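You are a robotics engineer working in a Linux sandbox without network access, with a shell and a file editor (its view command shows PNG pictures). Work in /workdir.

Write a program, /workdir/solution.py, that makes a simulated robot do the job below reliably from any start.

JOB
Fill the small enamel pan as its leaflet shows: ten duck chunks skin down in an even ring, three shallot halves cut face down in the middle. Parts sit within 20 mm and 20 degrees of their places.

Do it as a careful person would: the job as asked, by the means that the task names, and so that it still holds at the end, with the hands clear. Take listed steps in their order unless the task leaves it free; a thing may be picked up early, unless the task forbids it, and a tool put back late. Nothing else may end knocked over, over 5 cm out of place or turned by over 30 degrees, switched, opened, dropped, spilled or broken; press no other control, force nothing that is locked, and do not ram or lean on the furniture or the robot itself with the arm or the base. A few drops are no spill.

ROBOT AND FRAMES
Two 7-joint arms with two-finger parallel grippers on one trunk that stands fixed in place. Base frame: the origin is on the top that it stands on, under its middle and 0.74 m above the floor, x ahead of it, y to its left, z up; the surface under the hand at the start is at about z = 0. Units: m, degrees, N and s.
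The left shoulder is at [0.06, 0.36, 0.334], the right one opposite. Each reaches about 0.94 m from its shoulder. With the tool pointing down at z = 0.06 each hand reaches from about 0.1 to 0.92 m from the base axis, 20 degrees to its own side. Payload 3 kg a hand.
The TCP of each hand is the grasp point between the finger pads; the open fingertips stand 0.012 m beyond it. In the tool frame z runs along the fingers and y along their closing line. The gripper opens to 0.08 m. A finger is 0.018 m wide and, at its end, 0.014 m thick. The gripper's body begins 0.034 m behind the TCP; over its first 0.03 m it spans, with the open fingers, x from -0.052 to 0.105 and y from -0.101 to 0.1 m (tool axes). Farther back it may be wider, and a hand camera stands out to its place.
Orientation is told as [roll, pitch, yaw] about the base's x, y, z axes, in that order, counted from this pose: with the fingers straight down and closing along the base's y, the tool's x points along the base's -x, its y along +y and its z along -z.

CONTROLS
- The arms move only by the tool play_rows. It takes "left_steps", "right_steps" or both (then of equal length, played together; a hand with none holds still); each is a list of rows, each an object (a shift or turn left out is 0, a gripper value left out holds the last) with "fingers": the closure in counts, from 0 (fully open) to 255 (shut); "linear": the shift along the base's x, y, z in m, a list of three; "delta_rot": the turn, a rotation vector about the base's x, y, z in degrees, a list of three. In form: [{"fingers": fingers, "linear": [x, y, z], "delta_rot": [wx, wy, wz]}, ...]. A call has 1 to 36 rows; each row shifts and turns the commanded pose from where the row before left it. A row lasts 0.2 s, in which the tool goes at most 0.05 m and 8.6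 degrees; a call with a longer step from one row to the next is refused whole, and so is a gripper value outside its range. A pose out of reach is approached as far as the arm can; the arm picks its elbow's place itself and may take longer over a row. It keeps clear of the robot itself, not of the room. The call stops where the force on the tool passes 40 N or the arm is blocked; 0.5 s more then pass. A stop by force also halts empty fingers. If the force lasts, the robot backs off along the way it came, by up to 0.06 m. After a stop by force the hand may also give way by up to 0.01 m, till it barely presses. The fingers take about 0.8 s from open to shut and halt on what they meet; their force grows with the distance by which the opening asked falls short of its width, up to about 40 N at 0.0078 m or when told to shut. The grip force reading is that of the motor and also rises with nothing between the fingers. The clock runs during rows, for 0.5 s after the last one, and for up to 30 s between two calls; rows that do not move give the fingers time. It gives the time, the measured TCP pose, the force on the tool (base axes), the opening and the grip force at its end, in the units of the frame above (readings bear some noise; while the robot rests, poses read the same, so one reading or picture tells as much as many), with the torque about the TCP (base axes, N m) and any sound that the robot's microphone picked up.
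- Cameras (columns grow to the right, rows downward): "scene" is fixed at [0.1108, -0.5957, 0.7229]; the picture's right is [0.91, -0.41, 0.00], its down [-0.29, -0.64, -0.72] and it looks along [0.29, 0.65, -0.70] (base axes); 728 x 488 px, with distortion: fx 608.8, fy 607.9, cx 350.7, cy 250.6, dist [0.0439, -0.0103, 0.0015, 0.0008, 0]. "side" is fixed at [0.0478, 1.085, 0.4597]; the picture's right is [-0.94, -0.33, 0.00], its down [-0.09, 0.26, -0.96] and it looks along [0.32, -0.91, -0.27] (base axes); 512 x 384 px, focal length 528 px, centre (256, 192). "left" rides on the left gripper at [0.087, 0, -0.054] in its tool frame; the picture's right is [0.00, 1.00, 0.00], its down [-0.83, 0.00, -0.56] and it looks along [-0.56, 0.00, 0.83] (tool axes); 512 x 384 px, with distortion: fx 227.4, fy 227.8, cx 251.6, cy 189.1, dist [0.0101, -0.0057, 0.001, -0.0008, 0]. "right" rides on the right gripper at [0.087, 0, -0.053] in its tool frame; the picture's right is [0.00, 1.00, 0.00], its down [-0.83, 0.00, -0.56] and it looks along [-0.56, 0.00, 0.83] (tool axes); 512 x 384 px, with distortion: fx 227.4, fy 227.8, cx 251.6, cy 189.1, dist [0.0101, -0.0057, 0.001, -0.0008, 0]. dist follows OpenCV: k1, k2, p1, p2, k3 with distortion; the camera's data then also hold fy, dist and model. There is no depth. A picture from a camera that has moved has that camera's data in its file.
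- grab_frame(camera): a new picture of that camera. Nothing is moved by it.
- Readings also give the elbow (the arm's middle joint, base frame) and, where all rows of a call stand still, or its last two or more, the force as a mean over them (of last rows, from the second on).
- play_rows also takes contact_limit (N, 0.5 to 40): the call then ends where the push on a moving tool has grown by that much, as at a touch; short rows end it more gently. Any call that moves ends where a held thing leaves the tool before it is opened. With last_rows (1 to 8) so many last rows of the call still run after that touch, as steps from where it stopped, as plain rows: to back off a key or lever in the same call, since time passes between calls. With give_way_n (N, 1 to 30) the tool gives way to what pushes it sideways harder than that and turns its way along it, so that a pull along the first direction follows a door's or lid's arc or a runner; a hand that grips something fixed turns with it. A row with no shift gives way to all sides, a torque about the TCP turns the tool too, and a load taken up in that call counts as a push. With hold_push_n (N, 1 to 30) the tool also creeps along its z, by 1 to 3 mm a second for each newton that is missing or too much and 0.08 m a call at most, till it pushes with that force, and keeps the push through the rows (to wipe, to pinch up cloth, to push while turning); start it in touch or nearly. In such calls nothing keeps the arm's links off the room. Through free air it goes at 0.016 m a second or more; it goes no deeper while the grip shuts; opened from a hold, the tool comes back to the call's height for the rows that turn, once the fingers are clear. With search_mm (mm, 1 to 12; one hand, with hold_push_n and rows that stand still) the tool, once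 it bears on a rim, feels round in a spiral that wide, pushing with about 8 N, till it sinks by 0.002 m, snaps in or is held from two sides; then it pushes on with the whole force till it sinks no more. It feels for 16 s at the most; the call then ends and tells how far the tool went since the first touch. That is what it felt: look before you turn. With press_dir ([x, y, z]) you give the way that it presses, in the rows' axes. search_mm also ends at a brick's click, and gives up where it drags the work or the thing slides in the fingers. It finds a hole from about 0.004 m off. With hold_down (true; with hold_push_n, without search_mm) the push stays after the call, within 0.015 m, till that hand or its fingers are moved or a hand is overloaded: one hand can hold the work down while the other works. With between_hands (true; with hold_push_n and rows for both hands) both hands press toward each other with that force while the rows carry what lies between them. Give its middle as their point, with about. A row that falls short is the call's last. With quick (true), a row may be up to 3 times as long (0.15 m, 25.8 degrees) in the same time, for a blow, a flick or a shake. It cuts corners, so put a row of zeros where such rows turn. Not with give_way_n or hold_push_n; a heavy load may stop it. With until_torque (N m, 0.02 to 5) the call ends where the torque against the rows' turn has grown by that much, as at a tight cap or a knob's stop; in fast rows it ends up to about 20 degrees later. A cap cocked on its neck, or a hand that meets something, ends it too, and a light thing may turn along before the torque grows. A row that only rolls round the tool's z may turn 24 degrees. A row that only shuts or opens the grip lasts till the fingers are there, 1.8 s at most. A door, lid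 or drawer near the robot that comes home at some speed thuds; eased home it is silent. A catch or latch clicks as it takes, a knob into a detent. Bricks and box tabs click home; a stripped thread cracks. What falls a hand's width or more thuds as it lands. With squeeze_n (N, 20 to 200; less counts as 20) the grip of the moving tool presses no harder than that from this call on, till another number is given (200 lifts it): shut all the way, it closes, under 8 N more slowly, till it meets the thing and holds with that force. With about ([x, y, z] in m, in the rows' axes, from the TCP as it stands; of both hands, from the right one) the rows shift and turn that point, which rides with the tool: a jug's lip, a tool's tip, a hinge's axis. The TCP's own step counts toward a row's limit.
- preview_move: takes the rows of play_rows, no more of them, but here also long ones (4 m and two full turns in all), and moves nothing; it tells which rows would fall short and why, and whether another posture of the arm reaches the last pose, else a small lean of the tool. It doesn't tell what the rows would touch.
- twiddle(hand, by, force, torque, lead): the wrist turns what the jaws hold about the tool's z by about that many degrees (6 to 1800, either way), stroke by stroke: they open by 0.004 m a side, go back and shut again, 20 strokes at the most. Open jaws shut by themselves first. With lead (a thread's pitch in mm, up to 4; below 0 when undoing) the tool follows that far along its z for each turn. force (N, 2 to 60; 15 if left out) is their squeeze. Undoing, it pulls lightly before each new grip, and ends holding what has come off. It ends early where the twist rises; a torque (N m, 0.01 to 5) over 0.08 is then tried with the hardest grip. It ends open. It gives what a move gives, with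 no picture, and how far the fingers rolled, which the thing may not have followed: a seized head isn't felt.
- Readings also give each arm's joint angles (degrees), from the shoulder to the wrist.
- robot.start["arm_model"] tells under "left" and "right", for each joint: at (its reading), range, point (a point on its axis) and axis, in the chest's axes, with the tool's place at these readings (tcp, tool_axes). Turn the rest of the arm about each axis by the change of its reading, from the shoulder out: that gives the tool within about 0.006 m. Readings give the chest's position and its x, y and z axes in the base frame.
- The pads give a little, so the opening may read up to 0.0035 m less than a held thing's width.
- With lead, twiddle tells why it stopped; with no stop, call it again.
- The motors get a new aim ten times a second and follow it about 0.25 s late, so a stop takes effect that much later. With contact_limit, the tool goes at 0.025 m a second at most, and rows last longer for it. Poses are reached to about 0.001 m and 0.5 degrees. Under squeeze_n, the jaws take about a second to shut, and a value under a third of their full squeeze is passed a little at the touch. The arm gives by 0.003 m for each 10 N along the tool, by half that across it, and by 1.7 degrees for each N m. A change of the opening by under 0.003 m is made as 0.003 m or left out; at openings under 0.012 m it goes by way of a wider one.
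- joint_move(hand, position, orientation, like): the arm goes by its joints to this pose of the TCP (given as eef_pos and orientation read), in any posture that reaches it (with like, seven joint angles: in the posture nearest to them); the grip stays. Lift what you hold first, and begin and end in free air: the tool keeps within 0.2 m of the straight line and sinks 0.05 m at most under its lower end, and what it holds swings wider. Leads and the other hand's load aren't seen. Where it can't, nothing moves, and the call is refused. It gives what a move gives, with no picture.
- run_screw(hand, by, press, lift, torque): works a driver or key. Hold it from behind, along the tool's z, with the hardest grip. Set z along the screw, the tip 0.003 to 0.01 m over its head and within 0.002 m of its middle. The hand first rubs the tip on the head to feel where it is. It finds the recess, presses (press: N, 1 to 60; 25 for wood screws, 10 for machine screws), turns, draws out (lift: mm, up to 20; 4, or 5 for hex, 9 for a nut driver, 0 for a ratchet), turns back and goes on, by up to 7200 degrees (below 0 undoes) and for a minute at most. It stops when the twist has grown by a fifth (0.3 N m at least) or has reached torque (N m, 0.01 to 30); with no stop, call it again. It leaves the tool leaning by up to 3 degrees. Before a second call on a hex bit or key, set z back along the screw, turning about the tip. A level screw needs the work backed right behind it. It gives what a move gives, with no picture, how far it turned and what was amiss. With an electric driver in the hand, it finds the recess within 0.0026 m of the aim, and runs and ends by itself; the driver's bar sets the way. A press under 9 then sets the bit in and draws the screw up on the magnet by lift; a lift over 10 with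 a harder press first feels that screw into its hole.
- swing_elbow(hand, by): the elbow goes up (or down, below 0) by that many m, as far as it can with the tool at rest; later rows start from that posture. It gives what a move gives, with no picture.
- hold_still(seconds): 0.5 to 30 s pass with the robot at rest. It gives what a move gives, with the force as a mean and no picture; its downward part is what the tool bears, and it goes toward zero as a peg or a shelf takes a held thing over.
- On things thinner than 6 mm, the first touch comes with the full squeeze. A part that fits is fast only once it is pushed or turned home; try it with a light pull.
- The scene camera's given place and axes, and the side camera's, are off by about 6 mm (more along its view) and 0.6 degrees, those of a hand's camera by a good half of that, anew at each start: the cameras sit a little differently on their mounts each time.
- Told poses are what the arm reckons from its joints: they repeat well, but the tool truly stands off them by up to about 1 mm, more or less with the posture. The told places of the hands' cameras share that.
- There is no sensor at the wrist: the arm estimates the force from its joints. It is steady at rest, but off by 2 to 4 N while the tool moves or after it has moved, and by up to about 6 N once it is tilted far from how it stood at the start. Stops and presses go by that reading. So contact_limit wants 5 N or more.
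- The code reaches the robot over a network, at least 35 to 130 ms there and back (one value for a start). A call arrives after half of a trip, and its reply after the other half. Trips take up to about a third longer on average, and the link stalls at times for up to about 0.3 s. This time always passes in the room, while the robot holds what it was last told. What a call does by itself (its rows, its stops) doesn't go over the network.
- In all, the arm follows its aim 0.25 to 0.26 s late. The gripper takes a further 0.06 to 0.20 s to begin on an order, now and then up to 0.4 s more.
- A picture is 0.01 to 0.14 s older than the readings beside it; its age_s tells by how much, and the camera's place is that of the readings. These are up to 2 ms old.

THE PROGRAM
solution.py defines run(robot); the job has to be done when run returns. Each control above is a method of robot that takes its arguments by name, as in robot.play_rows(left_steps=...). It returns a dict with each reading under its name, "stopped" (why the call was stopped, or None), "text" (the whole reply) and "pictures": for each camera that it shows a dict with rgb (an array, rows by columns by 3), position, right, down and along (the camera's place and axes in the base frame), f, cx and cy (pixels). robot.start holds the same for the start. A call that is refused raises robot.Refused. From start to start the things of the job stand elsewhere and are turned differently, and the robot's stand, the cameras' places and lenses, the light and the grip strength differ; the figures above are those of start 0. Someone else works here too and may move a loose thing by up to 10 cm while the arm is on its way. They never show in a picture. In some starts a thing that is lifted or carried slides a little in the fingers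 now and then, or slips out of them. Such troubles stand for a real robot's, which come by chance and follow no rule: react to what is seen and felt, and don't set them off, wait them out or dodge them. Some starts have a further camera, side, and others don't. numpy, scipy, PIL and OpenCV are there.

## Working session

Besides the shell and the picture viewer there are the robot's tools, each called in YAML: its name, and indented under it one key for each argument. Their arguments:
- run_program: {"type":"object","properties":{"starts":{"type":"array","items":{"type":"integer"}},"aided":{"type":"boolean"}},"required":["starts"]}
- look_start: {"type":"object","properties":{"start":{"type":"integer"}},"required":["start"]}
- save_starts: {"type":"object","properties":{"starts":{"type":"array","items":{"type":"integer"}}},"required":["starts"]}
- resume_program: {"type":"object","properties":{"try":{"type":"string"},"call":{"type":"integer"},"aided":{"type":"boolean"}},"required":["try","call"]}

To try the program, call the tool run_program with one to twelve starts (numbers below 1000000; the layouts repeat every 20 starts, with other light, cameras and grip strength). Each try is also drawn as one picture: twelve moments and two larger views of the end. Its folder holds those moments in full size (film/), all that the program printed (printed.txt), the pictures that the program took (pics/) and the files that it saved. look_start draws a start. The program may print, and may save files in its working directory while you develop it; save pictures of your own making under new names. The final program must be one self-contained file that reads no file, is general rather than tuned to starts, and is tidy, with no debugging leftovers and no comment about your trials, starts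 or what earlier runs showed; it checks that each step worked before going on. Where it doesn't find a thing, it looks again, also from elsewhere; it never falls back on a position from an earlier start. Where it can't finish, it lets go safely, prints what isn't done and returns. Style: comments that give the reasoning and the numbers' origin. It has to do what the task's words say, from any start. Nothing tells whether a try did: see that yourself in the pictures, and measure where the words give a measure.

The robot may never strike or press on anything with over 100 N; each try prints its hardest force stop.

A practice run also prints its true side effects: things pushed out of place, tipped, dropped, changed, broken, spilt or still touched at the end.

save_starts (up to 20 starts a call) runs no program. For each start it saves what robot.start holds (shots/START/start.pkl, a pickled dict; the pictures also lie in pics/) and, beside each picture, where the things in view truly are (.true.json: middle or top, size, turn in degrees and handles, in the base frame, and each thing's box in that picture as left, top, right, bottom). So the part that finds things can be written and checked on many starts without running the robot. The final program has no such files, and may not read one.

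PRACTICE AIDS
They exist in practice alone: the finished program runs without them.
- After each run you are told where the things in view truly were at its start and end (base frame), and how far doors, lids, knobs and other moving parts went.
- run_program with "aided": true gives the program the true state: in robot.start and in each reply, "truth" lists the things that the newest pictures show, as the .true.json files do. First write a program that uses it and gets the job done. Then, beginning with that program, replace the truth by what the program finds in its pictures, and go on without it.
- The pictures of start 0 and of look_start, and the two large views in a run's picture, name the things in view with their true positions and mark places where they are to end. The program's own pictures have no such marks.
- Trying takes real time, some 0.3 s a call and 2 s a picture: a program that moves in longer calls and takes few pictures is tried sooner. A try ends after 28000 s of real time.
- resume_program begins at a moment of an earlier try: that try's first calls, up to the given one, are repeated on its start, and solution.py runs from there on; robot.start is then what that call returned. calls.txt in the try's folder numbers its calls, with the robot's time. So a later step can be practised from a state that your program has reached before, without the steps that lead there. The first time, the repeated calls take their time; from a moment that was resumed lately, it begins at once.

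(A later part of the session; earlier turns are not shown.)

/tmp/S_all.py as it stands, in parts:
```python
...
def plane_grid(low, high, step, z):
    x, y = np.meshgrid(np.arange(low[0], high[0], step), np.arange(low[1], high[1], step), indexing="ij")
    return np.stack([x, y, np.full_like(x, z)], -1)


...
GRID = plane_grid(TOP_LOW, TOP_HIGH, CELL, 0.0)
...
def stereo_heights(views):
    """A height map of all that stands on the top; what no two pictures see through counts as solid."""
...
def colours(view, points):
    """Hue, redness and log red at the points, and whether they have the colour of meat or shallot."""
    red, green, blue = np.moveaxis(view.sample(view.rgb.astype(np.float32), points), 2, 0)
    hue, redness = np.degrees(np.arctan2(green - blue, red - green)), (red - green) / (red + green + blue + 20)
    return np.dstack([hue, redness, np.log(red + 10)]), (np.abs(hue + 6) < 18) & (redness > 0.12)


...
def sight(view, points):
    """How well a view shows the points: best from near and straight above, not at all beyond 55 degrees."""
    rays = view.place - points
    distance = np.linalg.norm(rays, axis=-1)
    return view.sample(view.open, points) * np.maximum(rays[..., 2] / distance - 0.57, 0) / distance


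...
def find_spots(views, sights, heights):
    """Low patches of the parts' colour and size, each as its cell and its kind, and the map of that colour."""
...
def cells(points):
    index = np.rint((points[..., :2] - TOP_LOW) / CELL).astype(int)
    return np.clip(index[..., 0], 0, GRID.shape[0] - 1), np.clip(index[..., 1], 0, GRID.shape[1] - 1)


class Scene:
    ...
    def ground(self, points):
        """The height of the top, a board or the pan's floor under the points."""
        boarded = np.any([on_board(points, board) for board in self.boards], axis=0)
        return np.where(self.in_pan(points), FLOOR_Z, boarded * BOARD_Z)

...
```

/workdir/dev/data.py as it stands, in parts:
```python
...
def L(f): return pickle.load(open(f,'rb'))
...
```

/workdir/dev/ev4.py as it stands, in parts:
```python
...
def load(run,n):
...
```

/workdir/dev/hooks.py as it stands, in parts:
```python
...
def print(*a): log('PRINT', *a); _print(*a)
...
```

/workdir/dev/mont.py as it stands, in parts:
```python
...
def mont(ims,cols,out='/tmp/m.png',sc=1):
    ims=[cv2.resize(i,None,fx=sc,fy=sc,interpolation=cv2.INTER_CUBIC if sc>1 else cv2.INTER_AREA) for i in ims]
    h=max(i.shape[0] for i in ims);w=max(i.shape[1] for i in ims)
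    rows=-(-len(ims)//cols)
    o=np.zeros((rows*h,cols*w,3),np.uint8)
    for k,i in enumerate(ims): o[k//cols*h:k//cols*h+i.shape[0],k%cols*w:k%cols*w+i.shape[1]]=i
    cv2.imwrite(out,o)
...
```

```bash
cd /workdir && cat dev/hooks.py dev/sum.sh dev/plan.py dev/ev4.py dev/ev6.py dev/data.py; ls runs | tail -30; ls runs/016_start37 | head -50; du -sh runs; df -h . | tail -1
```

```text
import pickle, time
T0 = time.time()
DEV = {'n': 0, 'truth': None, 't': 0, 'low': 9}
def log(*a):
    with np.printoptions(precision=4, suppress=True, linewidth=200):
        open('log.txt', 'a').write(f"[{DEV['t']:.0f}|{time.time()-T0:.0f}] " + ' '.join(f'{x:.4f}' if isinstance(x, float) else str(x) for x in a) + '\n')
_print = print
def print(*a): log('PRINT', *a); _print(*a)
def ri(x): return np.round(x).astype(int).tolist()
def rp(p): return ri(p * [1000, 1000, 1000, 1, 1])
_read = Arm.read
def read(s, r):
    s.reply = r; DEV['t'] = r['t']; _read(s, r); DEV['low'] = min(DEV['low'], r[s.name + '_elbow'][2])
    if r['stopped'] and 'as much as was asked' not in r['stopped']: log('   STOP', s.name, r['stopped'], rp(s.pose), r[s.name + '_ft_force'], s.width)
    for k in r:
        if ('sound' in k or 'hear' in k) and r[k]: log('   SOUND', k, r[k])
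Arm.read = read
def look(s):
    o = s.robot.grab_frame(camera=s.name); p = o['pictures'][s.name]; DEV['truth'] = o.get('truth'); m = np.zeros(6) if s.mount is None else s.mount
    pickle.dump(dict(p, truth=o.get('truth'), width=s.width, mount=m, arm=s.name, pose=s.pose), open(f"v{DEV['n']:03d}.pkl", 'wb'))
    v = View(p, s.width, m); v.n = DEV['n']; DEV['n'] += 1
    return v
Arm.look = look
def wrapm(cls, name, after):
    old = getattr(cls, name)
    def new(s, *a):
        r = old(s, *a); after(s, r, *a); return r
    setattr(cls, name, new)
wrapm(Arm, 'shut', lambda s, r: log('  shut', r, ri(s.reply[s.name + '_joint angles'])))
wrapm(Arm, 'lower', lambda s, r, p: log('  lower', r, s.reply[s.name + '_ft_force'], s.width, 'touch' if s.reply['stopped'] else '', ri(s.reply[s.name + '_joint angles'])))
wrapm(Arm, 'hop', lambda s, r, p: log('  hop' if s.at(p) else '  hop FAILED', s.name, rp(p), ri(s.reply[s.name + '_joint angles']), s.reply['stopped'] or ''))
def _re(s, ok, path):
    if not ok:
        try: log('  unreachable', rp(path[4]), rp(path[-5]), len([r for r in s.rows(path, 0.25, 60) if r is not STILL]), s.robot.preview_move(**{s.name + "_steps": [r for r in s.rows(path, 0.25, 60) if r is not STILL]})['text'][:200])
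        except Exception as e: log('  refused', e)
wrapm(Arm, 'reaches', _re)
def _ch(s, g):
    if g is None: return log('PLAN none')
    r0 = Clearance(s.scene.heights())
    r1 = Clearance(s.scene.heights(without=g.part))
    log(f'PLAN v{DEV["n"]} {g.arm.name} {g.part.kind} tip{g.tip} pan{int(g.to_pan)} cost {g.cost:.2f} open {g.opening:.3f}', rp(g.pose), ri(r0.gaps(g.arm, g.pose[None], g.opening)[0] * 1000), '->', rp(g.release), ri(r1.gaps(g.arm, g.release[None], g.width + .005)[0] * 1000), np.round(g.arm.strain(np.array([g.pose, g.release])), 2), f"elbow {DEV['low']:.2f}")
    DEV['low'] = 9
wrapm(Job, 'choose', _ch)
def true_parts(truth):
    out = []
    for u in truth:
        k = 'chunk' if 'chunk' in u['name'] else 'shallot' if 'shallot' in u['name'] else None
        if k:
            ax = np.eye(3) if k == 'shallot' else turn_z(u['yaw']) @ turn([np.radians(u['tilt']), 0, 0])
            out.append(Part(k, np.array(u['centre']), ax))
    return out
def err(q):
    if not DEV['truth']: return ''
    p = min(true_parts(DEV['truth']), key=lambda p: np.linalg.norm(p.centre - q.centre))
    return f"ERR {ri((q.centre - p.centre) * 1000)} {np.linalg.norm(q.turn_from(p)):.0f}" + (' KIND' if p.kind != q.kind else '')
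_refind = refind
def refind(part, view, scene, reach):
    q = _refind(part, view, scene, reach); r = q or fit_part(part.kind, part.foot(), [view], [o for o in scene.parts if o is not part], reach + 0.004, part)
    log(f'  see v{view.n}', 'OK' if q else 'NONE', r.kind, ri((r.centre - part.centre) * 1000), ri(r.turn_from(part)), f'm{r.match:.1f}', err(r))
    return q
def _sv(s, r):
    sc = s.scene; pickle.dump(dict(n=DEV['n'], pan=sc.pan, yaw=sc.pan_yaw, boards=sc.boards, clutter=np.float32(sc.clutter), parts=[(p.kind, p.centre, p.axes) for p in sc.parts], mounts={a.name: a.mount for a in s.arms}), open(f"scene{DEV['n']:03d}.pkl", 'wb'))
    log(f'SURVEY v{DEV["n"]}', sc.pan, sc.pan_yaw, len(sc.parts), s.lacking(), 'm', [round(float(p.match), 1) for p in sc.parts], [err(p)[4:] for p in sc.parts] if DEV['truth'] else '')
wrapm(Job, 'survey', _sv)
for d in "$@"; do echo "== $d: $(grep -c PLAN.v $d/log.txt) plans, $(grep -c unreach $d/log.txt) unreachable, lowest elbow $(grep -o 'elbow 0.[0-9]*' $d/log.txt | sort | head -1)"
python3 - $d <<'P'
import sys,re
L=open(sys.argv[1]+'/log.txt').read().splitlines()
for l in L:
    s=False
    if any(k in l for k in ('PRINT','STOP','SOUND','NONE','KIND','refused','FAILED','unreach')): s=True
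    if 'SURVEY' in l:
        m=re.search(r'm (\[.*?\])',l); ms=eval(m.group(1)); es=eval(l[m.end():].strip() or '[]')
        bad=[e for e in es if 'KIND' in e or max(map(abs,eval(e.split(']')[0]+']')))>3 or int(e.split(']')[1].split()[0])>8]
        print(l[:m.start()],'min m',min(ms,default=0),bad)
    if 'PLAN v' in l and float(re.search(r'cost (\S+)',l).group(1))>(0.9 if 'pan0' in l else 0.2): s=True
    if 'PLAN v' in l and 'tip0 pan0' in l: s=True
    if ' see ' in l:
        if float(re.search(r' m(\S+)',l).group(1))<1.6: s=True
        m=re.search(r'ERR (\[.*?\]) (\d+)',l)
        if m and (max(map(abs,eval(m.group(1))))>3 or int(m.group(2))>10): s=True
        m=re.search(r'(\[[-\d, ]*\]) (\[[-\d, ]*\])',l)
        if max(map(abs,eval(m.group(1))))>6 or max(map(abs,eval(m.group(2))))>14: s=True
    if ' lower ' in l and float(l.split()[2])>0.004: s=True
    if s: print(l[:230])
P
done
import sys; sys.path.insert(0,'/workdir/dev')
from data import *
class Rob:
    class Refused(Exception): pass
    def __init__(s): s.start=L('/workdir/shots/1/start.pkl')
def scene_of(f):
    d=L(f); sc=S.Scene(d['pan'],d['yaw'],d['boards']); sc.clutter=d['clutter']; sc.parts=[S.Part(*p) for p in d['parts']]; return sc
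def ri(x): return np.round(x).astype(int).tolist()
def rp(p): return ri(p*[1000,1000,1000,1,1])
def simulate(sc,verbose=True):
    r=Rob(); arms=[S.Arm(r,'left'),S.Arm(r,'right')]; w=arms[1]; n=0; worst=0
    while n<40:
        t=time.time(); room=S.Clearance(sc.heights()); g=S.best_grasp(sc,arms,w,room)
        if g is None: break
        w=g.arm; n+=1; r1=S.Clearance(sc.heights(without=g.part)); base=0.2*abs(g.tip)-0.5*g.to_pan
        hov=g.arm.unhindered(g.pose+S.HOVER)-g.pose
        if verbose or g.cost-base>0.65: print(n,g.arm.name,g.part.kind,f'tip{g.tip} pan{int(g.to_pan)} cost {g.cost:.2f} open {g.opening:.3f}',rp(g.pose),ri(room.gaps(g.arm,g.pose[None],g.opening)[0]*1000),'ped',ri(g.arm.from_pedestals(g.pose[None])*1000),ri(hov[:2]*1000),'->',rp(g.release),ri(r1.gaps(g.arm,g.release[None],g.width+.005)[0]*1000),np.round(g.arm.strain(np.array([g.pose,g.release])),2),f'{time.time()-t:.1f}s')
        sc.parts.remove(g.part); sc.parts.append(g.after)
    print('steps',n,'seated',sum(sc.seated(p) for p in sc.parts))
if __name__=='__main__':
    for f in sys.argv[1:]: print(f); simulate(scene_of(f),False)
from show import *
def surveys():
    out=[]
    for f in sorted(glob.glob('/workdir/runs/*/scene*.pkl')):
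        n=int(f[-7:-4]); out.append((f.split('/')[-2],n))
    return out
def load(run,n):
    d=f'/workdir/runs/{run}'; sc=L(f'{d}/scene{n:03d}.pkl'); vs=[]
    for k in range(n-24,n):
        p=L(f'{d}/v{k:03d}.pkl'); vs.append(tv(f'{d}/v{k:03d}.pkl',sc['mounts'][p['arm']]))
    T={}
    for v in vs:
        for p in v.truth or []: T[tuple(np.round(p.centre,3))]=p
    T=list(T.values()); T=[p for i,p in enumerate(T) if all(np.linalg.norm(p.centre-q.centre)>.01 for q in T[:i])]
    return vs,S.Scene(sc['pan'],sc['yaw'],sc['boards']),T
if __name__=='__main__':
    ims=[]
    for run,n in (('015_start33',375),('015_start48',134)):
        vs,sc,T=load(run,n); c=np.array([[[*sc.pan,.025]]]); o=np.argsort([-S.sight(v,c)[0,0] for v in vs])[:4]
        patch=c[0,0]+S.plane_grid((-.11,-.11),(.11,.11),.0007,0)
        for k in o: ims.append(vs[k].sample(vs[k].rgb,patch)[...,::-1].copy())
    mont(ims,4)
from ev4 import *
for a in sys.argv[1:]:
    run,n=a.split(':'); vs,sc,T=load(run,int(n)); f=f'/tmp/hm_{run}_{n}.npy'
    if not os.path.exists(f): np.save(f,S.stereo_heights(vs))
    t=time.time(); P=S.find_parts(vs,sc,np.load(f),[]); good=[];txt=''
    for q in P:
        p=min(T,key=lambda p:np.linalg.norm((p.centre-q.centre)[:2])); e=(q.centre-p.centre)*1000
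        if np.linalg.norm(e[:2])<3 and cls(p)==cls(q) and ang(p,q)<8 and abs(e[2])<3: good.append([np.linalg.norm(e[:2]),ang(p,q),q.match])
        else: txt+=f" | {cls(p)}>{cls(q)} {e.round()} m{q.match:.2f}"
    print(a,f'{time.time()-t:.0f}s',len(good),np.max(good,0)[:2].round(1).tolist(),np.min(good,0)[2].round(2),txt,flush=True)
import sys,pickle,glob,os,time,numpy as np,cv2
sys.path.insert(0,'/workdir/dev')
from mont import mont
import types
S=types.ModuleType('S'); sys.modules['S']=S
src=''.join(open(f).read() for f in sorted(glob.glob('/workdir/src/*.py')))
open('/tmp/S_all.py','w').write(src)
exec(compile(src,'/tmp/S_all.py','exec'),S.__dict__)
def L(f): return pickle.load(open(f,'rb'))
STARTS=[0,1,2,4,8,10,11,12,16,18]
def views(s,cal=True,close=False):
    d=f'/workdir/runs/006_start{s}'
    out={}
    for h in 'lr':
        vs=[S.View(L(f'{d}/{h}{i}.pkl'),0.08,np.zeros(6)) for i in range(7)]
        if cal:
            f=f'/tmp/mount_{s}{h}.npy'
            if not os.path.exists(f): np.save(f,S.calibrate(vs))
            m=np.load(f)
            if close: vs=[S.View(L(f),0.08,np.zeros(6)) for f in sorted(glob.glob(f'{d}/{h}c*.pkl'))]
            for v in vs: v.remount(m)
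        out[h]=vs
    return out
def truth(s):
    import json
    th={}
    for f in glob.glob(f'/workdir/shots/{s%20}/pics/*.true.json'):
        for t in json.load(open(f))['things']: th[(t['name'],tuple(t['centre']))]=t
    return list(th.values())
def survey(d):
    out={}
    for h in 'lr':
        vs=[S.View(L(f'/workdir/runs/{d}/{h}{i}.pkl'),0.08,np.zeros(6)) for i in range(12)]
        f=f'/tmp/mount_{d}{h}.npy'
        if not os.path.exists(f):
            t=time.time(); m=S.calibrate(vs); np.save(f,m)
        for v in vs: v.remount(np.load(f))
        out[h]=vs
    return out
def hcol(h,top=0.16):
    return cv2.applyColorMap(np.clip(h/top*255,0,255).astype(np.uint8),cv2.COLORMAP_TURBO)[::-1,::-1].copy()
006_start2
006_start4
006_start8
007_start1
007_start13
007_start16
007_start2
007_start5
007_start8
008_start1
009_start1
009_start13
009_start16
009_start8
010_start1
011_start1
012_start1
013_start24
013_start28
013_start31
013_start36
014_start28
015_start30
015_start33
015_start38
015_start48
016_start22
016_start33
016_start37
016_start38
calls.txt
film
film.png
log.txt
pics
printed.txt
scene024.pkl
scene077.pkl
scene134.pkl
solution.py
v000.pkl
v001.pkl
v002.pkl
v003.pkl
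v004.pkl
v005.pkl
v006.pkl
v007.pkl
v008.pkl
v009.pkl
v010.pkl
v011.pkl
v012.pkl
v013.pkl
v014.pkl
v015.pkl
v016.pkl
v017.pkl
v018.pkl
v019.pkl
v020.pkl
v021.pkl
v022.pkl
v023.pkl
v024.pkl
v025.pkl
v026.pkl
v027.pkl
v028.pkl
v029.pkl
v030.pkl
v031.pkl
v032.pkl
v033.pkl
v034.pkl
v035.pkl
v036.pkl
v037.pkl
v038.pkl
v039.pkl
2.5G	runs
/dev/vda        252G  4.0G   78G   5% /
```

```bash
cd /workdir && grep -E "PLAN|SURVEY|PRINT" runs/016_start37/log.txt | cut -c1-200 | head -60
```

```text
[75|141] SURVEY v24 [0.311  0.0956] 0.5000 13 {'shallot': 3, 'chunk': 10} m [1.9, 1.8, 1.1, 3.0, 3.0, 2.9, 2.9, 2.9, 2.9, 2.7, 2.6, 2.5, 2.2] ['[1, 0, 0] 0', '[1, 0, 0] 0', '[0, 1, 0] 0', '[1, 2, 0] 0
[111|151] PLAN v24 right shallot tip0 pan1 cost -0.37 open 0.047 [426, -91, 25, 0, 0] [3, 24, 73] -> [335, 96, 20, 0, 0] [3, 13, 97] [0. 0.] elbow 0.53
[144|167] PLAN v27 right shallot tip0 pan1 cost -0.35 open 0.047 [384, -139, 25, 60, 0] [3, 25, 77] -> [299, 74, 20, 60, 0] [3, 14, 97] [0.02 0.  ] elbow 0.56
[177|183] PLAN v30 right chunk tip1 pan0 cost 1.31 open 0.045 [352, -82, 28, 188, -12] [4, 12, 86] -> [393, -107, 30, 80, 52] [5, 11, 40] [0. 0.] elbow 0.57
[216|206] PLAN v32 right chunk tip1 pan0 cost 1.35 open 0.045 [311, -131, 28, 162, -24] [3, 20, 89] -> [335, -121, 30, 100, 40] [4, 9, 51] [0. 0.] elbow 0.52
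[256|229] PLAN v34 right chunk tip-1 pan0 cost 1.64 open 0.045 [237, -124, 28, -8, 36] [3, 8, 59] -> [451, -145, 30, 120, -28] [5, 6, 20] [0. 0.] elbow 0.59
[305|254] PLAN v36 left chunk tip1 pan0 cost 1.63 open 0.045 [414, 279, 28, -184, -12] [4, 21, 65] -> [421, 289, 30, -80, 52] [5, 7, 54] [0. 0.] elbow 0.58
[348|277] PLAN v38 left chunk tip1 pan0 cost 1.45 open 0.045 [279, -76, 28, -20, -12] [4, 14, 87] -> [239, -117, 30, -80, 52] [5, 7, 43] [0.08 0.08] elbow 0.57
[392|301] PLAN v40 left chunk tip1 pan0 cost 2.09 open 0.045 [340, 281, 28, -184, -20] [4, 5, 90] -> [295, -89, 30, -80, 44] [4, 4, 72] [0.   0.06] elbow 0.41
[436|325] PLAN v42 left chunk tip1 pan0 cost 2.44 open 0.043 [308, 333, 28, -180, -24] [3, 5, 69] -> [459, -100, 33, -140, 40] [4, 4, 62] [0.12 0.  ] elbow 0.49
[496|365] PLAN v44 right chunk tip1 pan0 cost 2.57 open 0.038 [230, 334, 28, 184, -24] [2, 10, 89] -> [312, 319, 30, -40, 40] [5, 9, 66] [0.41 0.36] elbow 0.51
[543|392] PLAN v46 right chunk tip0 pan0 cost 2.66 open 0.040 [378, 331, 31, 72, -12] [5, 24, 86] -> [364, 322, 30, 100, -12] [5, 21, 100] [0. 0.] elbow 0.40
[579|413] PLAN v48 right chunk tip1 pan0 cost 2.40 open 0.045 [363, 322, 28, 10, -16] [4, 10, 75] -> [341, 278, 30, -20, 48] [5, 0, 33] [0.   0.16] elbow 0.44
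[615|434] PLAN v50 right chunk tip1 pan0 cost 3.18 open 0.045 [266, 281, 28, 6, -12] [4, 12, 68] -> [257, 278, 30, -20, 52] [3, -1, 51] [0.53 0.  ] elbow 0.41
[651|453] PLAN v52 right shallot tip0 pan1 cost 3.16 open 0.040 [525, -146, 17, 0, -16] [-2, 1, 43] -> [300, 115, 22, 120, -16] [3, 17, 89] [0.38 0.01] elbow 0.42
[659|456] PRINT Looking again: the hand touched something over a shallot.
[730|527] SURVEY v77 [0.311  0.0953] 0.5000 13 {'shallot': 1, 'chunk': 10} m [1.9, 1.8, 1.2, 3.0, 3.0, 2.9, 2.9, 2.9, 2.8, 2.7, 2.7, 2.7, 2.6] ['[-1, 2, 0] 0', '[-1, 2, 0] 0', '[1, 1, 0] 0', '[0, 1, 0
[766|539] PLAN v77 left shallot tip0 pan1 cost 2.67 open 0.040 [526, -146, 17, 0, -12] [-2, 1, 45] -> [300, 115, 22, -224, -12] [3, 13, 83] [0.   0.03] elbow 0.57
[809|559] PLAN v80 left chunk tip0 pan1 cost -0.48 open 0.038 [455, -103, 32, -48, 0] [4, 12, 40] -> [380, 118, 28, -72, 0] [4, 17, 97] [0.   0.01] elbow 0.48
[841|576] PLAN v83 left chunk tip0 pan1 cost -0.50 open 0.038 [451, -143, 32, -144, 0] [6, 10, 75] -> [354, 37, 28, -144, 0] [4, 17, 105] [0. 0.] elbow 0.53
[874|591] PLAN v86 left chunk tip0 pan1 cost -0.50 open 0.038 [391, -106, 32, -4, 0] [7, 23, 78] -> [312, 23, 28, 0, 0] [5, 17, 105] [0. 0.] elbow 0.52
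[904|607] PLAN v89 left chunk tip0 pan1 cost -0.45 open 0.038 [335, -120, 32, 14, 0] [6, 22, 78] -> [269, 36, 28, -36, 0] [4, 17, 105] [0.   0.03] elbow 0.55
[936|623] PLAN v92 left chunk tip0 pan1 cost -0.44 open 0.038 [239, -116, 32, 14, 0] [6, 30, 78] -> [380, 74, 27, -107, 0] [4, 17, 97] [0. 0.] elbow 0.56
[970|642] PLAN v95 left chunk tip0 pan1 cost -0.44 open 0.038 [421, 286, 32, 10, 4] [6, 30, 44] -> [353, 154, 28, -35, 4] [4, 15, 101] [0. 0.] elbow 0.58
[1007|662] PLAN v98 right chunk tip0 pan1 cost -0.20 open 0.038 [261, 278, 32, 72, 0] [6, 30, 73] -> [242, 117, 28, 72, 0] [4, 17, 97] [0. 0.] elbow 0.60
[1040|679] PLAN v101 right chunk tip0 pan1 cost -0.27 open 0.038 [342, 283, 32, 72, -4] [2, 26, 78] -> [242, 72, 28, 108, -4] [4, 15, 97] [0. 0.] elbow 0.49
[1072|697] PLAN v104 right chunk tip0 pan1 cost -0.49 open 0.038 [310, 320, 32, 46, 0] [6, 30, 78] -> [268, 154, 28, 36, 0] [4, 17, 105] [0.01 0.  ] elbow 0.48
[1104|716] PLAN v107 right chunk tip0 pan1 cost -0.05 open 0.031 [295, -88, 32, 14, 4] [2, 20, 78] -> [310, 168, 28, 0, 4] [4, 15, 97] [0. 0.] elbow 0.44
[1130|730] PLAN none
[1201|803] SURVEY v134 [0.3109 0.0955] 0.5000 13 {} m [2.0, 1.9, 1.8, 2.4, 2.4, 2.3, 2.3, 2.2, 2.2, 2.2, 2.2, 2.2, 2.1] ['[-1, 1, 0] 0', '[0, 2, 0] 0', '[-1, 2, 0] 0', '[-1, 1, 0] 0', '[-1, 1, 0] 0', 
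```

```bash
cd /workdir && sed -n '/PLAN v52/,/PLAN v80/p' runs/016_start37/log.txt | cut -c1-220; cat dev/show.py dev/mont.py; python3 - <<'E'
import sys; sys.path.insert(0,'dev')
from data import *
ims=[L(f'runs/016_start37/v{k:03d}.pkl')['rgb'][...,::-1] for k in (52,77)]
cv2.imwrite('/tmp/a.png',cv2.resize(np.hstack(ims),None,fx=1.5,fy=1.5))
E
```

```text
[651|453] PLAN v52 right shallot tip0 pan1 cost 3.16 open 0.040 [525, -146, 17, 0, -16] [-2, 1, 43] -> [300, 115, 22, 120, -16] [3, 17, 89] [0.38 0.01] elbow 0.42
[655|455]   see v52 OK shallot [1, 1, 0] [0, 0, 0] m2.2 ERR [1, 2, 0] 0
[659|456]   lower 0.0235 [0.4, -0.7, 1.2] 0.0387 touch [33, 28, -13, 138, -44, 1, 66]
[659|456] PRINT Looking again: the hand touched something over a shallot.
[665|458]   hop right [400, -370, 340, -20, 0] [-2, -38, 0, 153, 0, 65, 18] 
[698|474]   hop right [360, -580, 420, -30, 0] [-37, -34, 0, 138, 0, 75, -7] 
[702|475]   hop left [400, 370, 340, 20, 0] [-2, -38, 0, 153, 0, 65, 18] 
[730|527] SURVEY v77 [0.311  0.0953] 0.5000 13 {'shallot': 1, 'chunk': 10} m [1.9, 1.8, 1.2, 3.0, 3.0, 2.9, 2.9, 2.9, 2.8, 2.7, 2.7, 2.7, 2.6] ['[-1, 2, 0] 0', '[-1, 2, 0] 0', '[1, 1, 0] 0', '[0, 1, 0] 2', '[0, 2, 0] 2',
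[766|538]   hop left [526, -146, 340, 0, 0] [52, 26, -5, 82, 2, 73, 46] 
[766|539] PLAN v77 left shallot tip0 pan1 cost 2.67 open 0.040 [526, -146, 17, 0, -12] [-2, 1, 45] -> [300, 115, 22, -224, -12] [3, 13, 83] [0.   0.03] elbow 0.57
[770|541]   see v77 OK shallot [2, 0, 0] [0, 0, 0] m2.3 ERR [3, 1, 0] 0
[777|543]   lower 0.0015 [-1.0, -1.2, -0.1] 0.0395 touch [56, 49, -8, 98, -8, 27, 57]
[778|544]   shut 0.0302 [56, 49, -8, 98, -8, 27, 57]
[796|553]   lower 0.0018 [-0.6, -1.0, 0.2] 0.0302 touch [38, 17, 6, 156, -5, 19, -176]
[800|555]   see v79 OK shallot [0, 0, 0] [0, 0, 0] m2.2 ERR [0, 1, 0] 0
[809|559]   hop left [455, -103, 340, -48, 0] [48, 10, 1, 104, 0, 66, 2] 
[809|559] PLAN v80 left chunk tip0 pan1 cost -0.48 open 0.038 [455, -103, 32, -48, 0] [4, 12, 40] -> [380, 118, 28, -72, 0] [4, 17, 97] [0.   0.01] elbow 0.48
from ev1 import *
def tile(v,p,q,others=(),txt=''):
    patch=p.centre+S.plane_grid((-.036,-.036),(.036,.036),.0004,0.005)
    im=(255*(v.sample(v.rgb,patch)[...,::-1]/255.)**.7).astype(np.uint8); l=q.surfaces(v.place,patch); a=im.copy()
    im[(l!=np.roll(l,1,0))|(l!=np.roll(l,1,1))]=(0,255,0)
    o=np.moveaxis(S.evidence(v,patch,[o for o in others if np.linalg.norm(o.centre-p.centre)<.09]),0,2)
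    m=np.clip(np.dstack([o[...,6:8].max(2),o[...,2],o[...,:2].max(2)])*85,0,255).astype(np.uint8)
    cv2.putText(a,txt,(2,12),0,.4,(255,255,255)); return np.vstack([a,im,m])
if __name__=='__main__':
    D=sets(); V={v.f[14:]:v for vs in D.values() for v in vs}; R=L('/tmp/R.pkl'); ims=[]
    bad=[x for x in R if x[2]!=x[3] or x[5]>10 or np.linalg.norm(x[4][:2])>2.5]
    for x in [x for x in bad if '010' in x[0] and x[2]!='sh'][:7]+[x for x in bad if '006' in x[0] and x[2]!='sh'][::3][:9]:
        v=V[x[0]]; p=v.truth[x[1]]; ot=[o for o in v.truth if o is not p]
        q=S.fit_part(p.centre-p.half_height()*S.UP,[v],ot,.012); ims.append(tile(v,p,q,ot,f'{x[0][-8:-4]} {x[2]}>{cls(q)} {x[7]:.0f}'))
    mont(ims,8)
import sys,pickle,cv2,numpy as np
def load(f):
    if f.endswith('.pkl'): return pickle.load(open(f,'rb'))['rgb'][:,:,::-1].copy()
    return cv2.imread(f)
def mont(ims,cols,out='/tmp/m.png',sc=1):
    ims=[cv2.resize(i,None,fx=sc,fy=sc,interpolation=cv2.INTER_CUBIC if sc>1 else cv2.INTER_AREA) for i in ims]
    h=max(i.shape[0] for i in ims);w=max(i.shape[1] for i in ims)
    rows=-(-len(ims)//cols)
    o=np.zeros((rows*h,cols*w,3),np.uint8)
    for k,i in enumerate(ims): o[k//cols*h:k//cols*h+i.shape[0],k%cols*w:k%cols*w+i.shape[1]]=i
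    cv2.imwrite(out,o)
if __name__=='__main__':
    mont([load(f) for f in sys.argv[3:]],int(sys.argv[1]),sc=float(sys.argv[2]))
```

View /tmp/a.png

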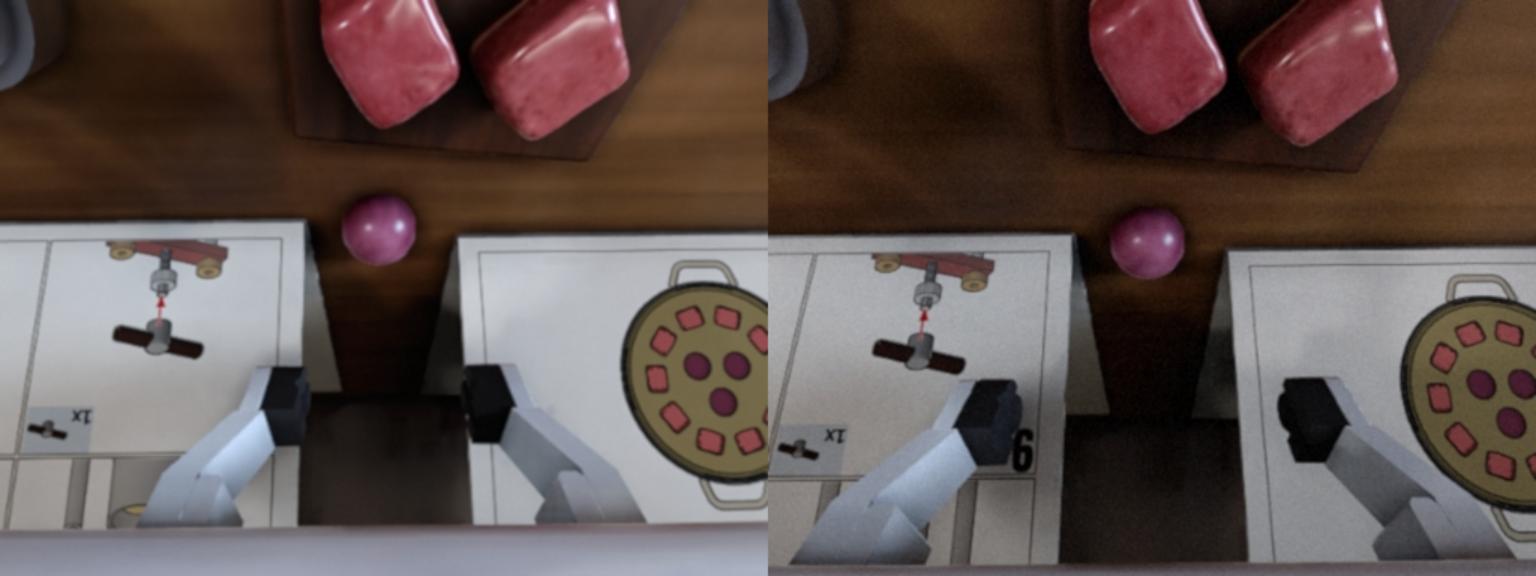

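```bash
cd /workdir && grep -h "STOP\|SOUND" runs/01[3-6]*/log.txt | cut -c1-220 | head -20; grep -h "PRINT" runs/01[3-6]*/log.txt | sed 's/\[[0-9|]*\]//' | sort | uniq -c | sort -rn | head -20; ls runs/*/scene*.pkl | wc -l; ls runs/01[3-6]*/scene*.pkl | tr '\n' ' '
```

```text
[2455|1463]    STOP left stopped in row 2 (left hand): the held thing left the tool; the commanded pose is now the measured one [338, -20, 63, -128, 0] [-1.3, -0.1, 0.1] 0.0030
[2864|1704]    STOP left stopped in row 2 (left hand): the held thing left the tool; the commanded pose is now the measured one [367, -3, 62, 0, 0] [-0.5, -1.1, 0.0] 0.0111
     28  PRINT Looking again: the right hand did not arrive (None).
      4  PRINT Looking again: a chunk could not be set down as planned.
      3  PRINT Not done: 1 of the 10 chunk places in the pan are not seen to be filled.
      3  PRINT Looking again: a chunk is no longer where it was.
      2  PRINT Not done: the right hand did not arrive (None).
      2  PRINT Looking again: the left hand did not arrive (stopped in row 2 (left hand): the held thing left the tool; the commanded pose is now the measured one).
      2  PRINT Looking again: the hand touched something over a shallot.
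      2  PRINT Looking again: the fingers closed to 0.000 m on a shallot.
      1  PRINT Not done: 7 of the 10 chunk places in the pan are not seen to be filled.
      1  PRINT Not done: 3 of the 10 chunk places in the pan are not seen to be filled.
      1  PRINT Not done: 2 of the 10 chunk places in the pan are not seen to be filled.
      1  PRINT Not done: 1 of the 3 shallot places in the pan are not seen to be filled.
      1  PRINT Looking again: the fingers closed to 0.000 m on a chunk.
52
runs/013_start24/scene024.pkl runs/013_start24/scene102.pkl runs/013_start24/scene126.pkl runs/013_start24/scene150.pkl runs/013_start28/scene024.pkl runs/013_start31/scene024.pkl runs/013_start31/scene098.pkl runs/013_start31/scene127.pkl runs/013_start31/scene151.pkl runs/013_start31/scene175.pkl runs/013_start36/scene024.pkl runs/013_start36/scene090.pkl runs/013_start36/scene115.pkl runs/013_start36/scene152.pkl runs/013_start36/scene176.pkl runs/013_start36/scene200.pkl runs/015_start30/scene024.pkl runs/015_start30/scene109.pkl runs/015_start33/scene024.pkl runs/015_start33/scene083.pkl runs/015_start33/scene107.pkl runs/015_start33/scene140.pkl runs/015_start33/scene164.pkl runs/015_start33/scene201.pkl runs/015_start33/scene225.pkl runs/015_start33/scene258.pkl runs/015_start33/scene282.pkl runs/015_start33/scene309.pkl runs/015_start33/scene333.pkl runs/015_start33/scene375.pkl runs/015_start33/scene399.pkl runs/015_start33/scene435.pkl runs/015_start33/scene459.pkl runs/015_start33/scene502.pkl runs/015_start38/scene024.pkl runs/015_start48/scene024.pkl runs/015_start48/scene049.pkl runs/015_start48/scene134.pkl runs/015_start48/scene158.pkl runs/016_start22/scene024.pkl runs/016_start22/scene109.pkl runs/016_start33/scene024.pkl runs/016_start33/scene052.pkl runs/016_start33/scene132.pkl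 runs/016_start37/scene024.pkl runs/016_start37/scene077.pkl runs/016_start37/scene134.pkl runs/016_start38/scene024.pkl runs/016_start38/scene055.pkl runs/016_start38/scene132.pkl 
```

```bash
cd /workdir/dev && cat > ev7.py <<'E'
from ev4 import *
ims=[]
for a in sys.argv[1:]:
    run,n=a.split(':'); vs,sc,T=load(run,int(n)); f=f'/tmp/hm_{run}_{n}.npy'
    if not os.path.exists(f): np.save(f,S.stereo_heights(vs))
    sights=np.array([S.sight(v,S.GRID+0.025*S.UP) for v in vs],np.float32)
    spots,share=S.find_spots(vs,sights,np.load(f))
    P=np.array([S.GRID[c][:2] for c,k in spots])
    print(a,[ (p.kind[0],int(1000*np.abs(P-p.centre[:2]).max(1).min())) for p in T])
    im=cv2.cvtColor(np.uint8(np.clip(share*255,0,255)),cv2.COLOR_GRAY2BGR)
    for c,k in spots: im[c]=(0,0,255)
    for p in T: im[S.cells(p.centre)]=(0,200,0)
    ims.append(im[80:300,130:480])
mont(ims,2,sc=2)
E
python3 ev7.py 016_start37:24 016_start38:24 016_start33:24 016_start22:24
```

```text
016_start37:24 [('c', 6), ('c', 10), ('c', 6), ('c', 7), ('c', 8), ('c', 6), ('c', 6), ('c', 10), ('c', 6), ('c', 8), ('s', 10), ('s', 10), ('s', 6)]
016_start38:24 [('c', 5), ('c', 7), ('c', 5), ('c', 6), ('c', 6), ('c', 6), ('c', 4), ('c', 8), ('c', 6), ('c', 6), ('s', 2), ('s', 1), ('s', 1)]
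016_start33:24 [('c', 4), ('c', 9), ('c', 4), ('c', 5), ('c', 7), ('c', 5), ('c', 5), ('c', 8), ('c', 5), ('c', 6), ('s', 1), ('s', 1), ('s', 2)]
016_start22:24 [('c', 4), ('c', 9), ('c', 4), ('c', 5), ('c', 6), ('c', 5), ('c', 5), ('c', 7), ('c', 4), ('c', 6), ('s', 1), ('s', 1), ('s', 4)]
```

View /tmp/m.png

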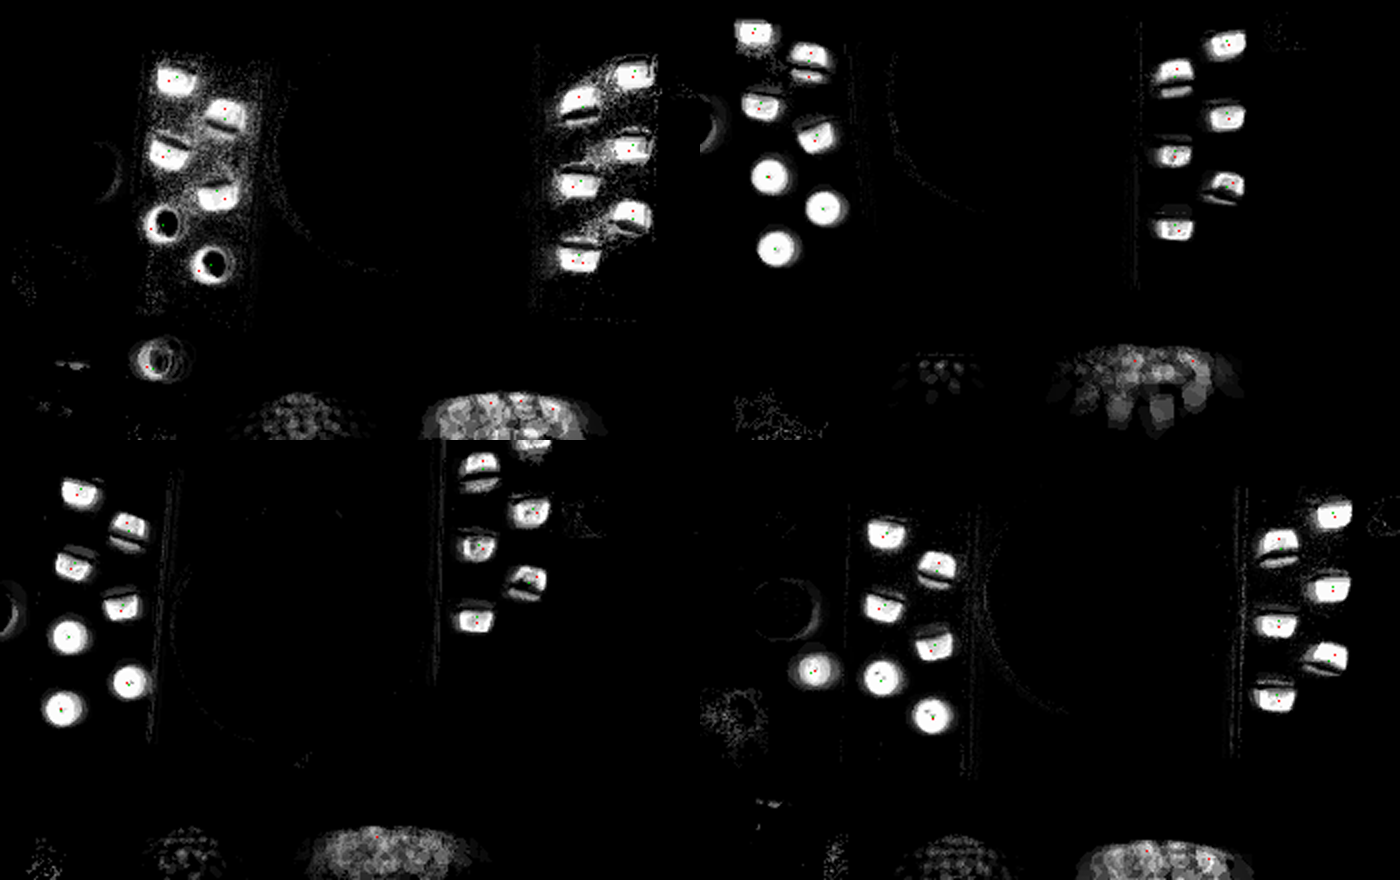

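```bash
cd /workdir/dev && cat cast.py | head -40; cat ev1.py | head -32; cat > ev8.py <<'E'
from ev4 import *
for f in sorted(glob.glob('/workdir/runs/*/scene024.pkl')):
    run=f.split('/')[-2]; vs,sc,T=load(run,24)
    if not T: continue
    out=''
    for half in (vs[:12],vs[12:]):
        acc={'c':[],'s':[],'b':[],'t':[]}
        for v in half:
            for p in T:
                pts=p.centre+S.plane_grid((-.005,-.005),(.0051,.0051),.002,0.010)
                if S.sight(v,pts).min()>0.5: acc[p.kind[0]].append(S.colours(v,pts)[0].reshape(-1,3))
            g=S.GRID[::3,::3]; lk=S.colours(v,g)[0]; ok=S.sight(v,g)>0.5
            acc['b'].append(lk[ok&(sc.ground(g)==S.BOARD_Z)]); acc['t'].append(lk[ok&(sc.ground(g)==0)&(g[...,0]<.48)&(g[...,0]>.15)])
        for k in acc:
            m=np.median(np.vstack(acc[k]),0) if acc[k] else np.zeros(3)
            out+=f' {k} {m[0]:5.1f} {m[1]:.2f} {np.exp(m[2])-10:3.0f}'
        out+=' |'
    print(run.ljust(12),out)
E
python3 ev8.py
```

```text
from pdata import *
def planes(kind):
    if kind=='chunk':
        pts=np.array([(sx*x,sy*0.012,z) for x,z in ((0.0155,-0.013),(0.01275,0.013)) for sx in (1,-1) for sy in (1,-1)])
    else:
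        pts=np.array([(0.0165*np.cos(e)*np.cos(a),0.0165*np.cos(e)*np.sin(a),-0.01+0.02*np.sin(e)) for e in np.radians([0,25,50,75]) for a in np.radians(np.arange(0,360,30))])
    return np.unique(np.round(S.ConvexHull(pts).equations,6),axis=0)
PL={k:planes(k) for k in ('chunk','shallot')}
def cast(part,eye,rays):
    pl=PL[part.kind]; o=(eye-part.centre)@part.axes; r=rays@part.axes
    den=r@pl[:,:3].T; t=-(pl[:,:3]@o+pl[:,3])/den
    tin=np.where(den<0,t,-9); k=tin.argmax(-1); tin=tin.max(-1); hit=tin<np.where(den>0,t,9).min(-1)
    return hit,tin,o[2]+tin*r[...,2],(pl[:,:3]@part.axes[2])[k]
def labels(v):
    H,W=v.rgb.shape[:2]; lab=np.zeros((H,W),np.uint8); depth=np.full((H,W),9.); who=np.full((H,W),-1)
    for i,p in enumerate(v.truth):
        if ((p.centre-v.place)@v.axes)[2]<0.05: continue
        u,w=v.project(p.centre); R=int(227*0.045/np.linalg.norm(p.centre-v.place))+4
        x0,x1,y0,y1=max(0,int(u-R)),min(W,int(u+R)),max(0,int(w-R)),min(H,int(w+R))
        if x1<=x0 or y1<=y0: continue
        px=np.stack(np.meshgrid(np.arange(x0,x1),np.arange(y0,y1)),-1); rays=(v.local_rays(px)@v.axes.T).reshape(y1-y0,x1-x0,3)
        hit,t,z,up=cast(p,v.place,rays); hit&=t<depth[y0:y1,x0:x1]
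        c=np.full(hit.shape,7) if p.kind=='shallot' else np.where(z>-0.005,1,np.where(z>-0.0095,3,5))+(up<0.7)
        lab[y0:y1,x0:x1][hit]=c[hit]; depth[y0:y1,x0:x1][hit]=t[hit]; who[y0:y1,x0:x1][hit]=i
    return lab,who
if __name__=='__main__':
    D=sets(); ims=[]
    for v in [D['10c'][i] for i in (0,9,10,13,15,16,19,25,27,33)]+[D['6c0'][0],D['6c8'][1],D['6c12'][3],D['6c16'][4],D['6c4'][2]]:
        lab,who=labels(v); c=min(v.truth,key=lambda p:np.linalg.norm(v.project(p.centre)-[252,170])); u,w=np.clip(v.project(c.centre).astype(int),50,[460,330])
        im=cv2.resize(v.rgb[w-50:w+50,u-50:u+50,::-1],None,fx=3,fy=3,interpolation=cv2.INTER_CUBIC); im=(255*(im/255.)**0.7).astype(np.uint8); l=cv2.resize(lab[w-50:w+50,u-50:u+50],None,fx=3,fy=3,interpolation=0)
        im[(l!=np.roll(l,1,0))|(l!=np.roll(l,1,1))]=(0,255,0); ims.append(im)
    mont(ims,5)
from pdata import *
import collections
def cls(p): return 'sh' if p.kind=='shallot' else ['end','side','flat'][np.argmax(np.abs(p.axes[2]))]+('U' if p.axes[2,2]<-.9 else '')
def ang(p,q):
    if p.kind=='shallot' or q.kind=='shallot': return 0
    return min(np.degrees(S.Rotation.from_matrix(p.axes@S.turn_z(k)@q.axes.T).magnitude()) for k in (0,180))
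def one(job):
    v,i=job; p=v.truth[i]; rng=np.random.default_rng(i)
    spot=p.centre-p.half_height()*S.UP+np.append(rng.uniform(-.005,.005,2),0)
    q=S.fit_part(p.kind,spot,[v],[o for o in v.truth if o is not p],0.012)
    r=p.centre-v.place
    return v.f[14:],i,cls(p),cls(q),(q.centre-p.centre)*1000,ang(p,q),q.match,np.degrees(np.arccos(-r[2]/np.linalg.norm(r))),np.linalg.norm(r),(q.centre-p.centre)[:2]@r[:2]/np.linalg.norm(r[:2])*1000
def getjobs(D):
    jobs=[]
    for k,vs in D.items():
        if 'c' not in k: continue
        for v in vs:
            for i,p in enumerate(v.truth):
                r=p.centre-v.place; d=np.linalg.norm(r)
                if d<0.2 and -r[2]/d>0.62 and v.sample(v.open,p.centre+S.plane_grid((-.02,-.02),(.021,.021),.01,0)).all(): jobs.append((v,i))
    return jobs
def report(R,tag=''):
    o=tag
    for c in ('sh','side','flat'):
        r=[x for x in R if x[2]==c]; g=[x for x in r if x[3]==c]; e=np.array([np.linalg.norm(x[4][:2]) for x in g])
        o+=f" | {c} {dict(collections.Counter(x[3] for x in r if x[3]!=c))} e{np.percentile(e,[50,90,100]).round(1)} r{np.mean([x[9] for x in g]):.1f} a{np.percentile([x[5] for x in g],[90,100]).round()}"
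    print(o,flush=True)
if __name__=='__main__':
    jobs=getjobs(sets()); jobs=[j for k,j in enumerate(jobs) if '010' in j[0].f or k%2]
    for a in sys.argv[1:] or ['']:
        old=dict(S.__dict__); exec(a,S.__dict__); R=[one(j) for j in jobs]; report(R,a); S.__dict__.update(old)
    pickle.dump(R,open('/tmp/R.pkl','wb'))
012_start1    c   3.3 0.24 179 s -13.2 0.17 187 b  21.0 0.20  75 t  33.7 0.16 110 | c   3.8 0.23 166 s -15.0 0.17 164 b  22.4 0.20  65 t  38.3 0.15 108 |
013_start24   c   4.5 0.25 161 s -10.9 0.24 139 b  21.6 0.20  63 t  34.1 0.17  99 | c   3.9 0.22 155 s -13.8 0.19 145 b  22.1 0.17  65 t  35.5 0.15  95 |
013_start28   c   2.5 0.20 191 s -19.3 0.15 190 b  24.7 0.15  83 t  37.3 0.13 123 | c   1.3 0.18 243 s -19.4 0.15 245 b  24.2 0.15 108 t  38.9 0.12 168 |
013_start31   c   1.7 0.23 152 s -18.3 0.20 140 b  21.5 0.16  62 t  35.6 0.13  91 | c   0.4 0.20 151 s -21.1 0.16 151 b  23.6 0.14  64 t  38.9 0.12  88 |
013_start36   c  -1.5 0.22 173 s -19.9 0.20 165 b  16.7 0.17  71 t  30.9 0.14 105 | c   1.1 0.22 158 s -18.1 0.19 149 b  16.5 0.18  61 t  31.9 0.15  91 |
015_start30   c  -0.3 0.19 183 s -18.9 0.17 160 b  20.2 0.13  73 t  37.2 0.12 106 | c  -1.9 0.22 154 s -20.4 0.16 146 b  20.2 0.14  59 t  37.6 0.12  95 |
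015_start33   c   9.7 0.25 190 s  -5.5 0.21 184 b  29.9 0.19  87 t  40.1 0.16 132 | c   9.8 0.23 199 s  -4.8 0.18 205 b  29.0 0.19  95 t  39.4 0.16 134 |
015_start38   c   7.2 0.22 192 s  -9.9 0.21 157 b  26.2 0.20  79 t  40.3 0.15 131 | c   9.2 0.20 198 s  -9.9 0.17 171 b  29.9 0.17  85 t  43.6 0.14 124 |
015_start48   c   7.6 0.23 163 s -10.9 0.21 148 b  30.1 0.16  67 t  43.5 0.14 103 | c   7.9 0.25 188 s  -6.7 0.21 164 b  27.9 0.20  75 t  39.5 0.16 119 |
016_start22   c   3.2 0.23 168 s -14.8 0.19 176 b  22.8 0.17  74 t  35.7 0.15 115 | c   3.7 0.27 157 s  -9.9 0.20 160 b  21.3 0.21  65 t  33.6 0.17 107 |
016_start33   c   9.8 0.25 192 s  -5.6 0.21 183 b  30.1 0.19  89 t  40.2 0.16 134 | c   9.6 0.24 193 s  -4.8 0.18 206 b  28.8 0.19  92 t  39.4 0.16 131 |
016_start37   c  -5.0 0.20 148 s -25.9 0.17 137 b  15.2 0.16  50 t  34.3 0.13  82 | c  -7.0 0.20 154 s -27.0 0.17 145 b  12.7 0.15  53 t  34.4 0.12  90 |
016_start38   c   7.3 0.22 189 s  -9.8 0.21 157 b  26.3 0.20  79 t  40.3 0.15 132 | c   9.3 0.19 198 s  -9.8 0.18 172 b  29.8 0.18  83 t  43.6 0.14 124 |
```

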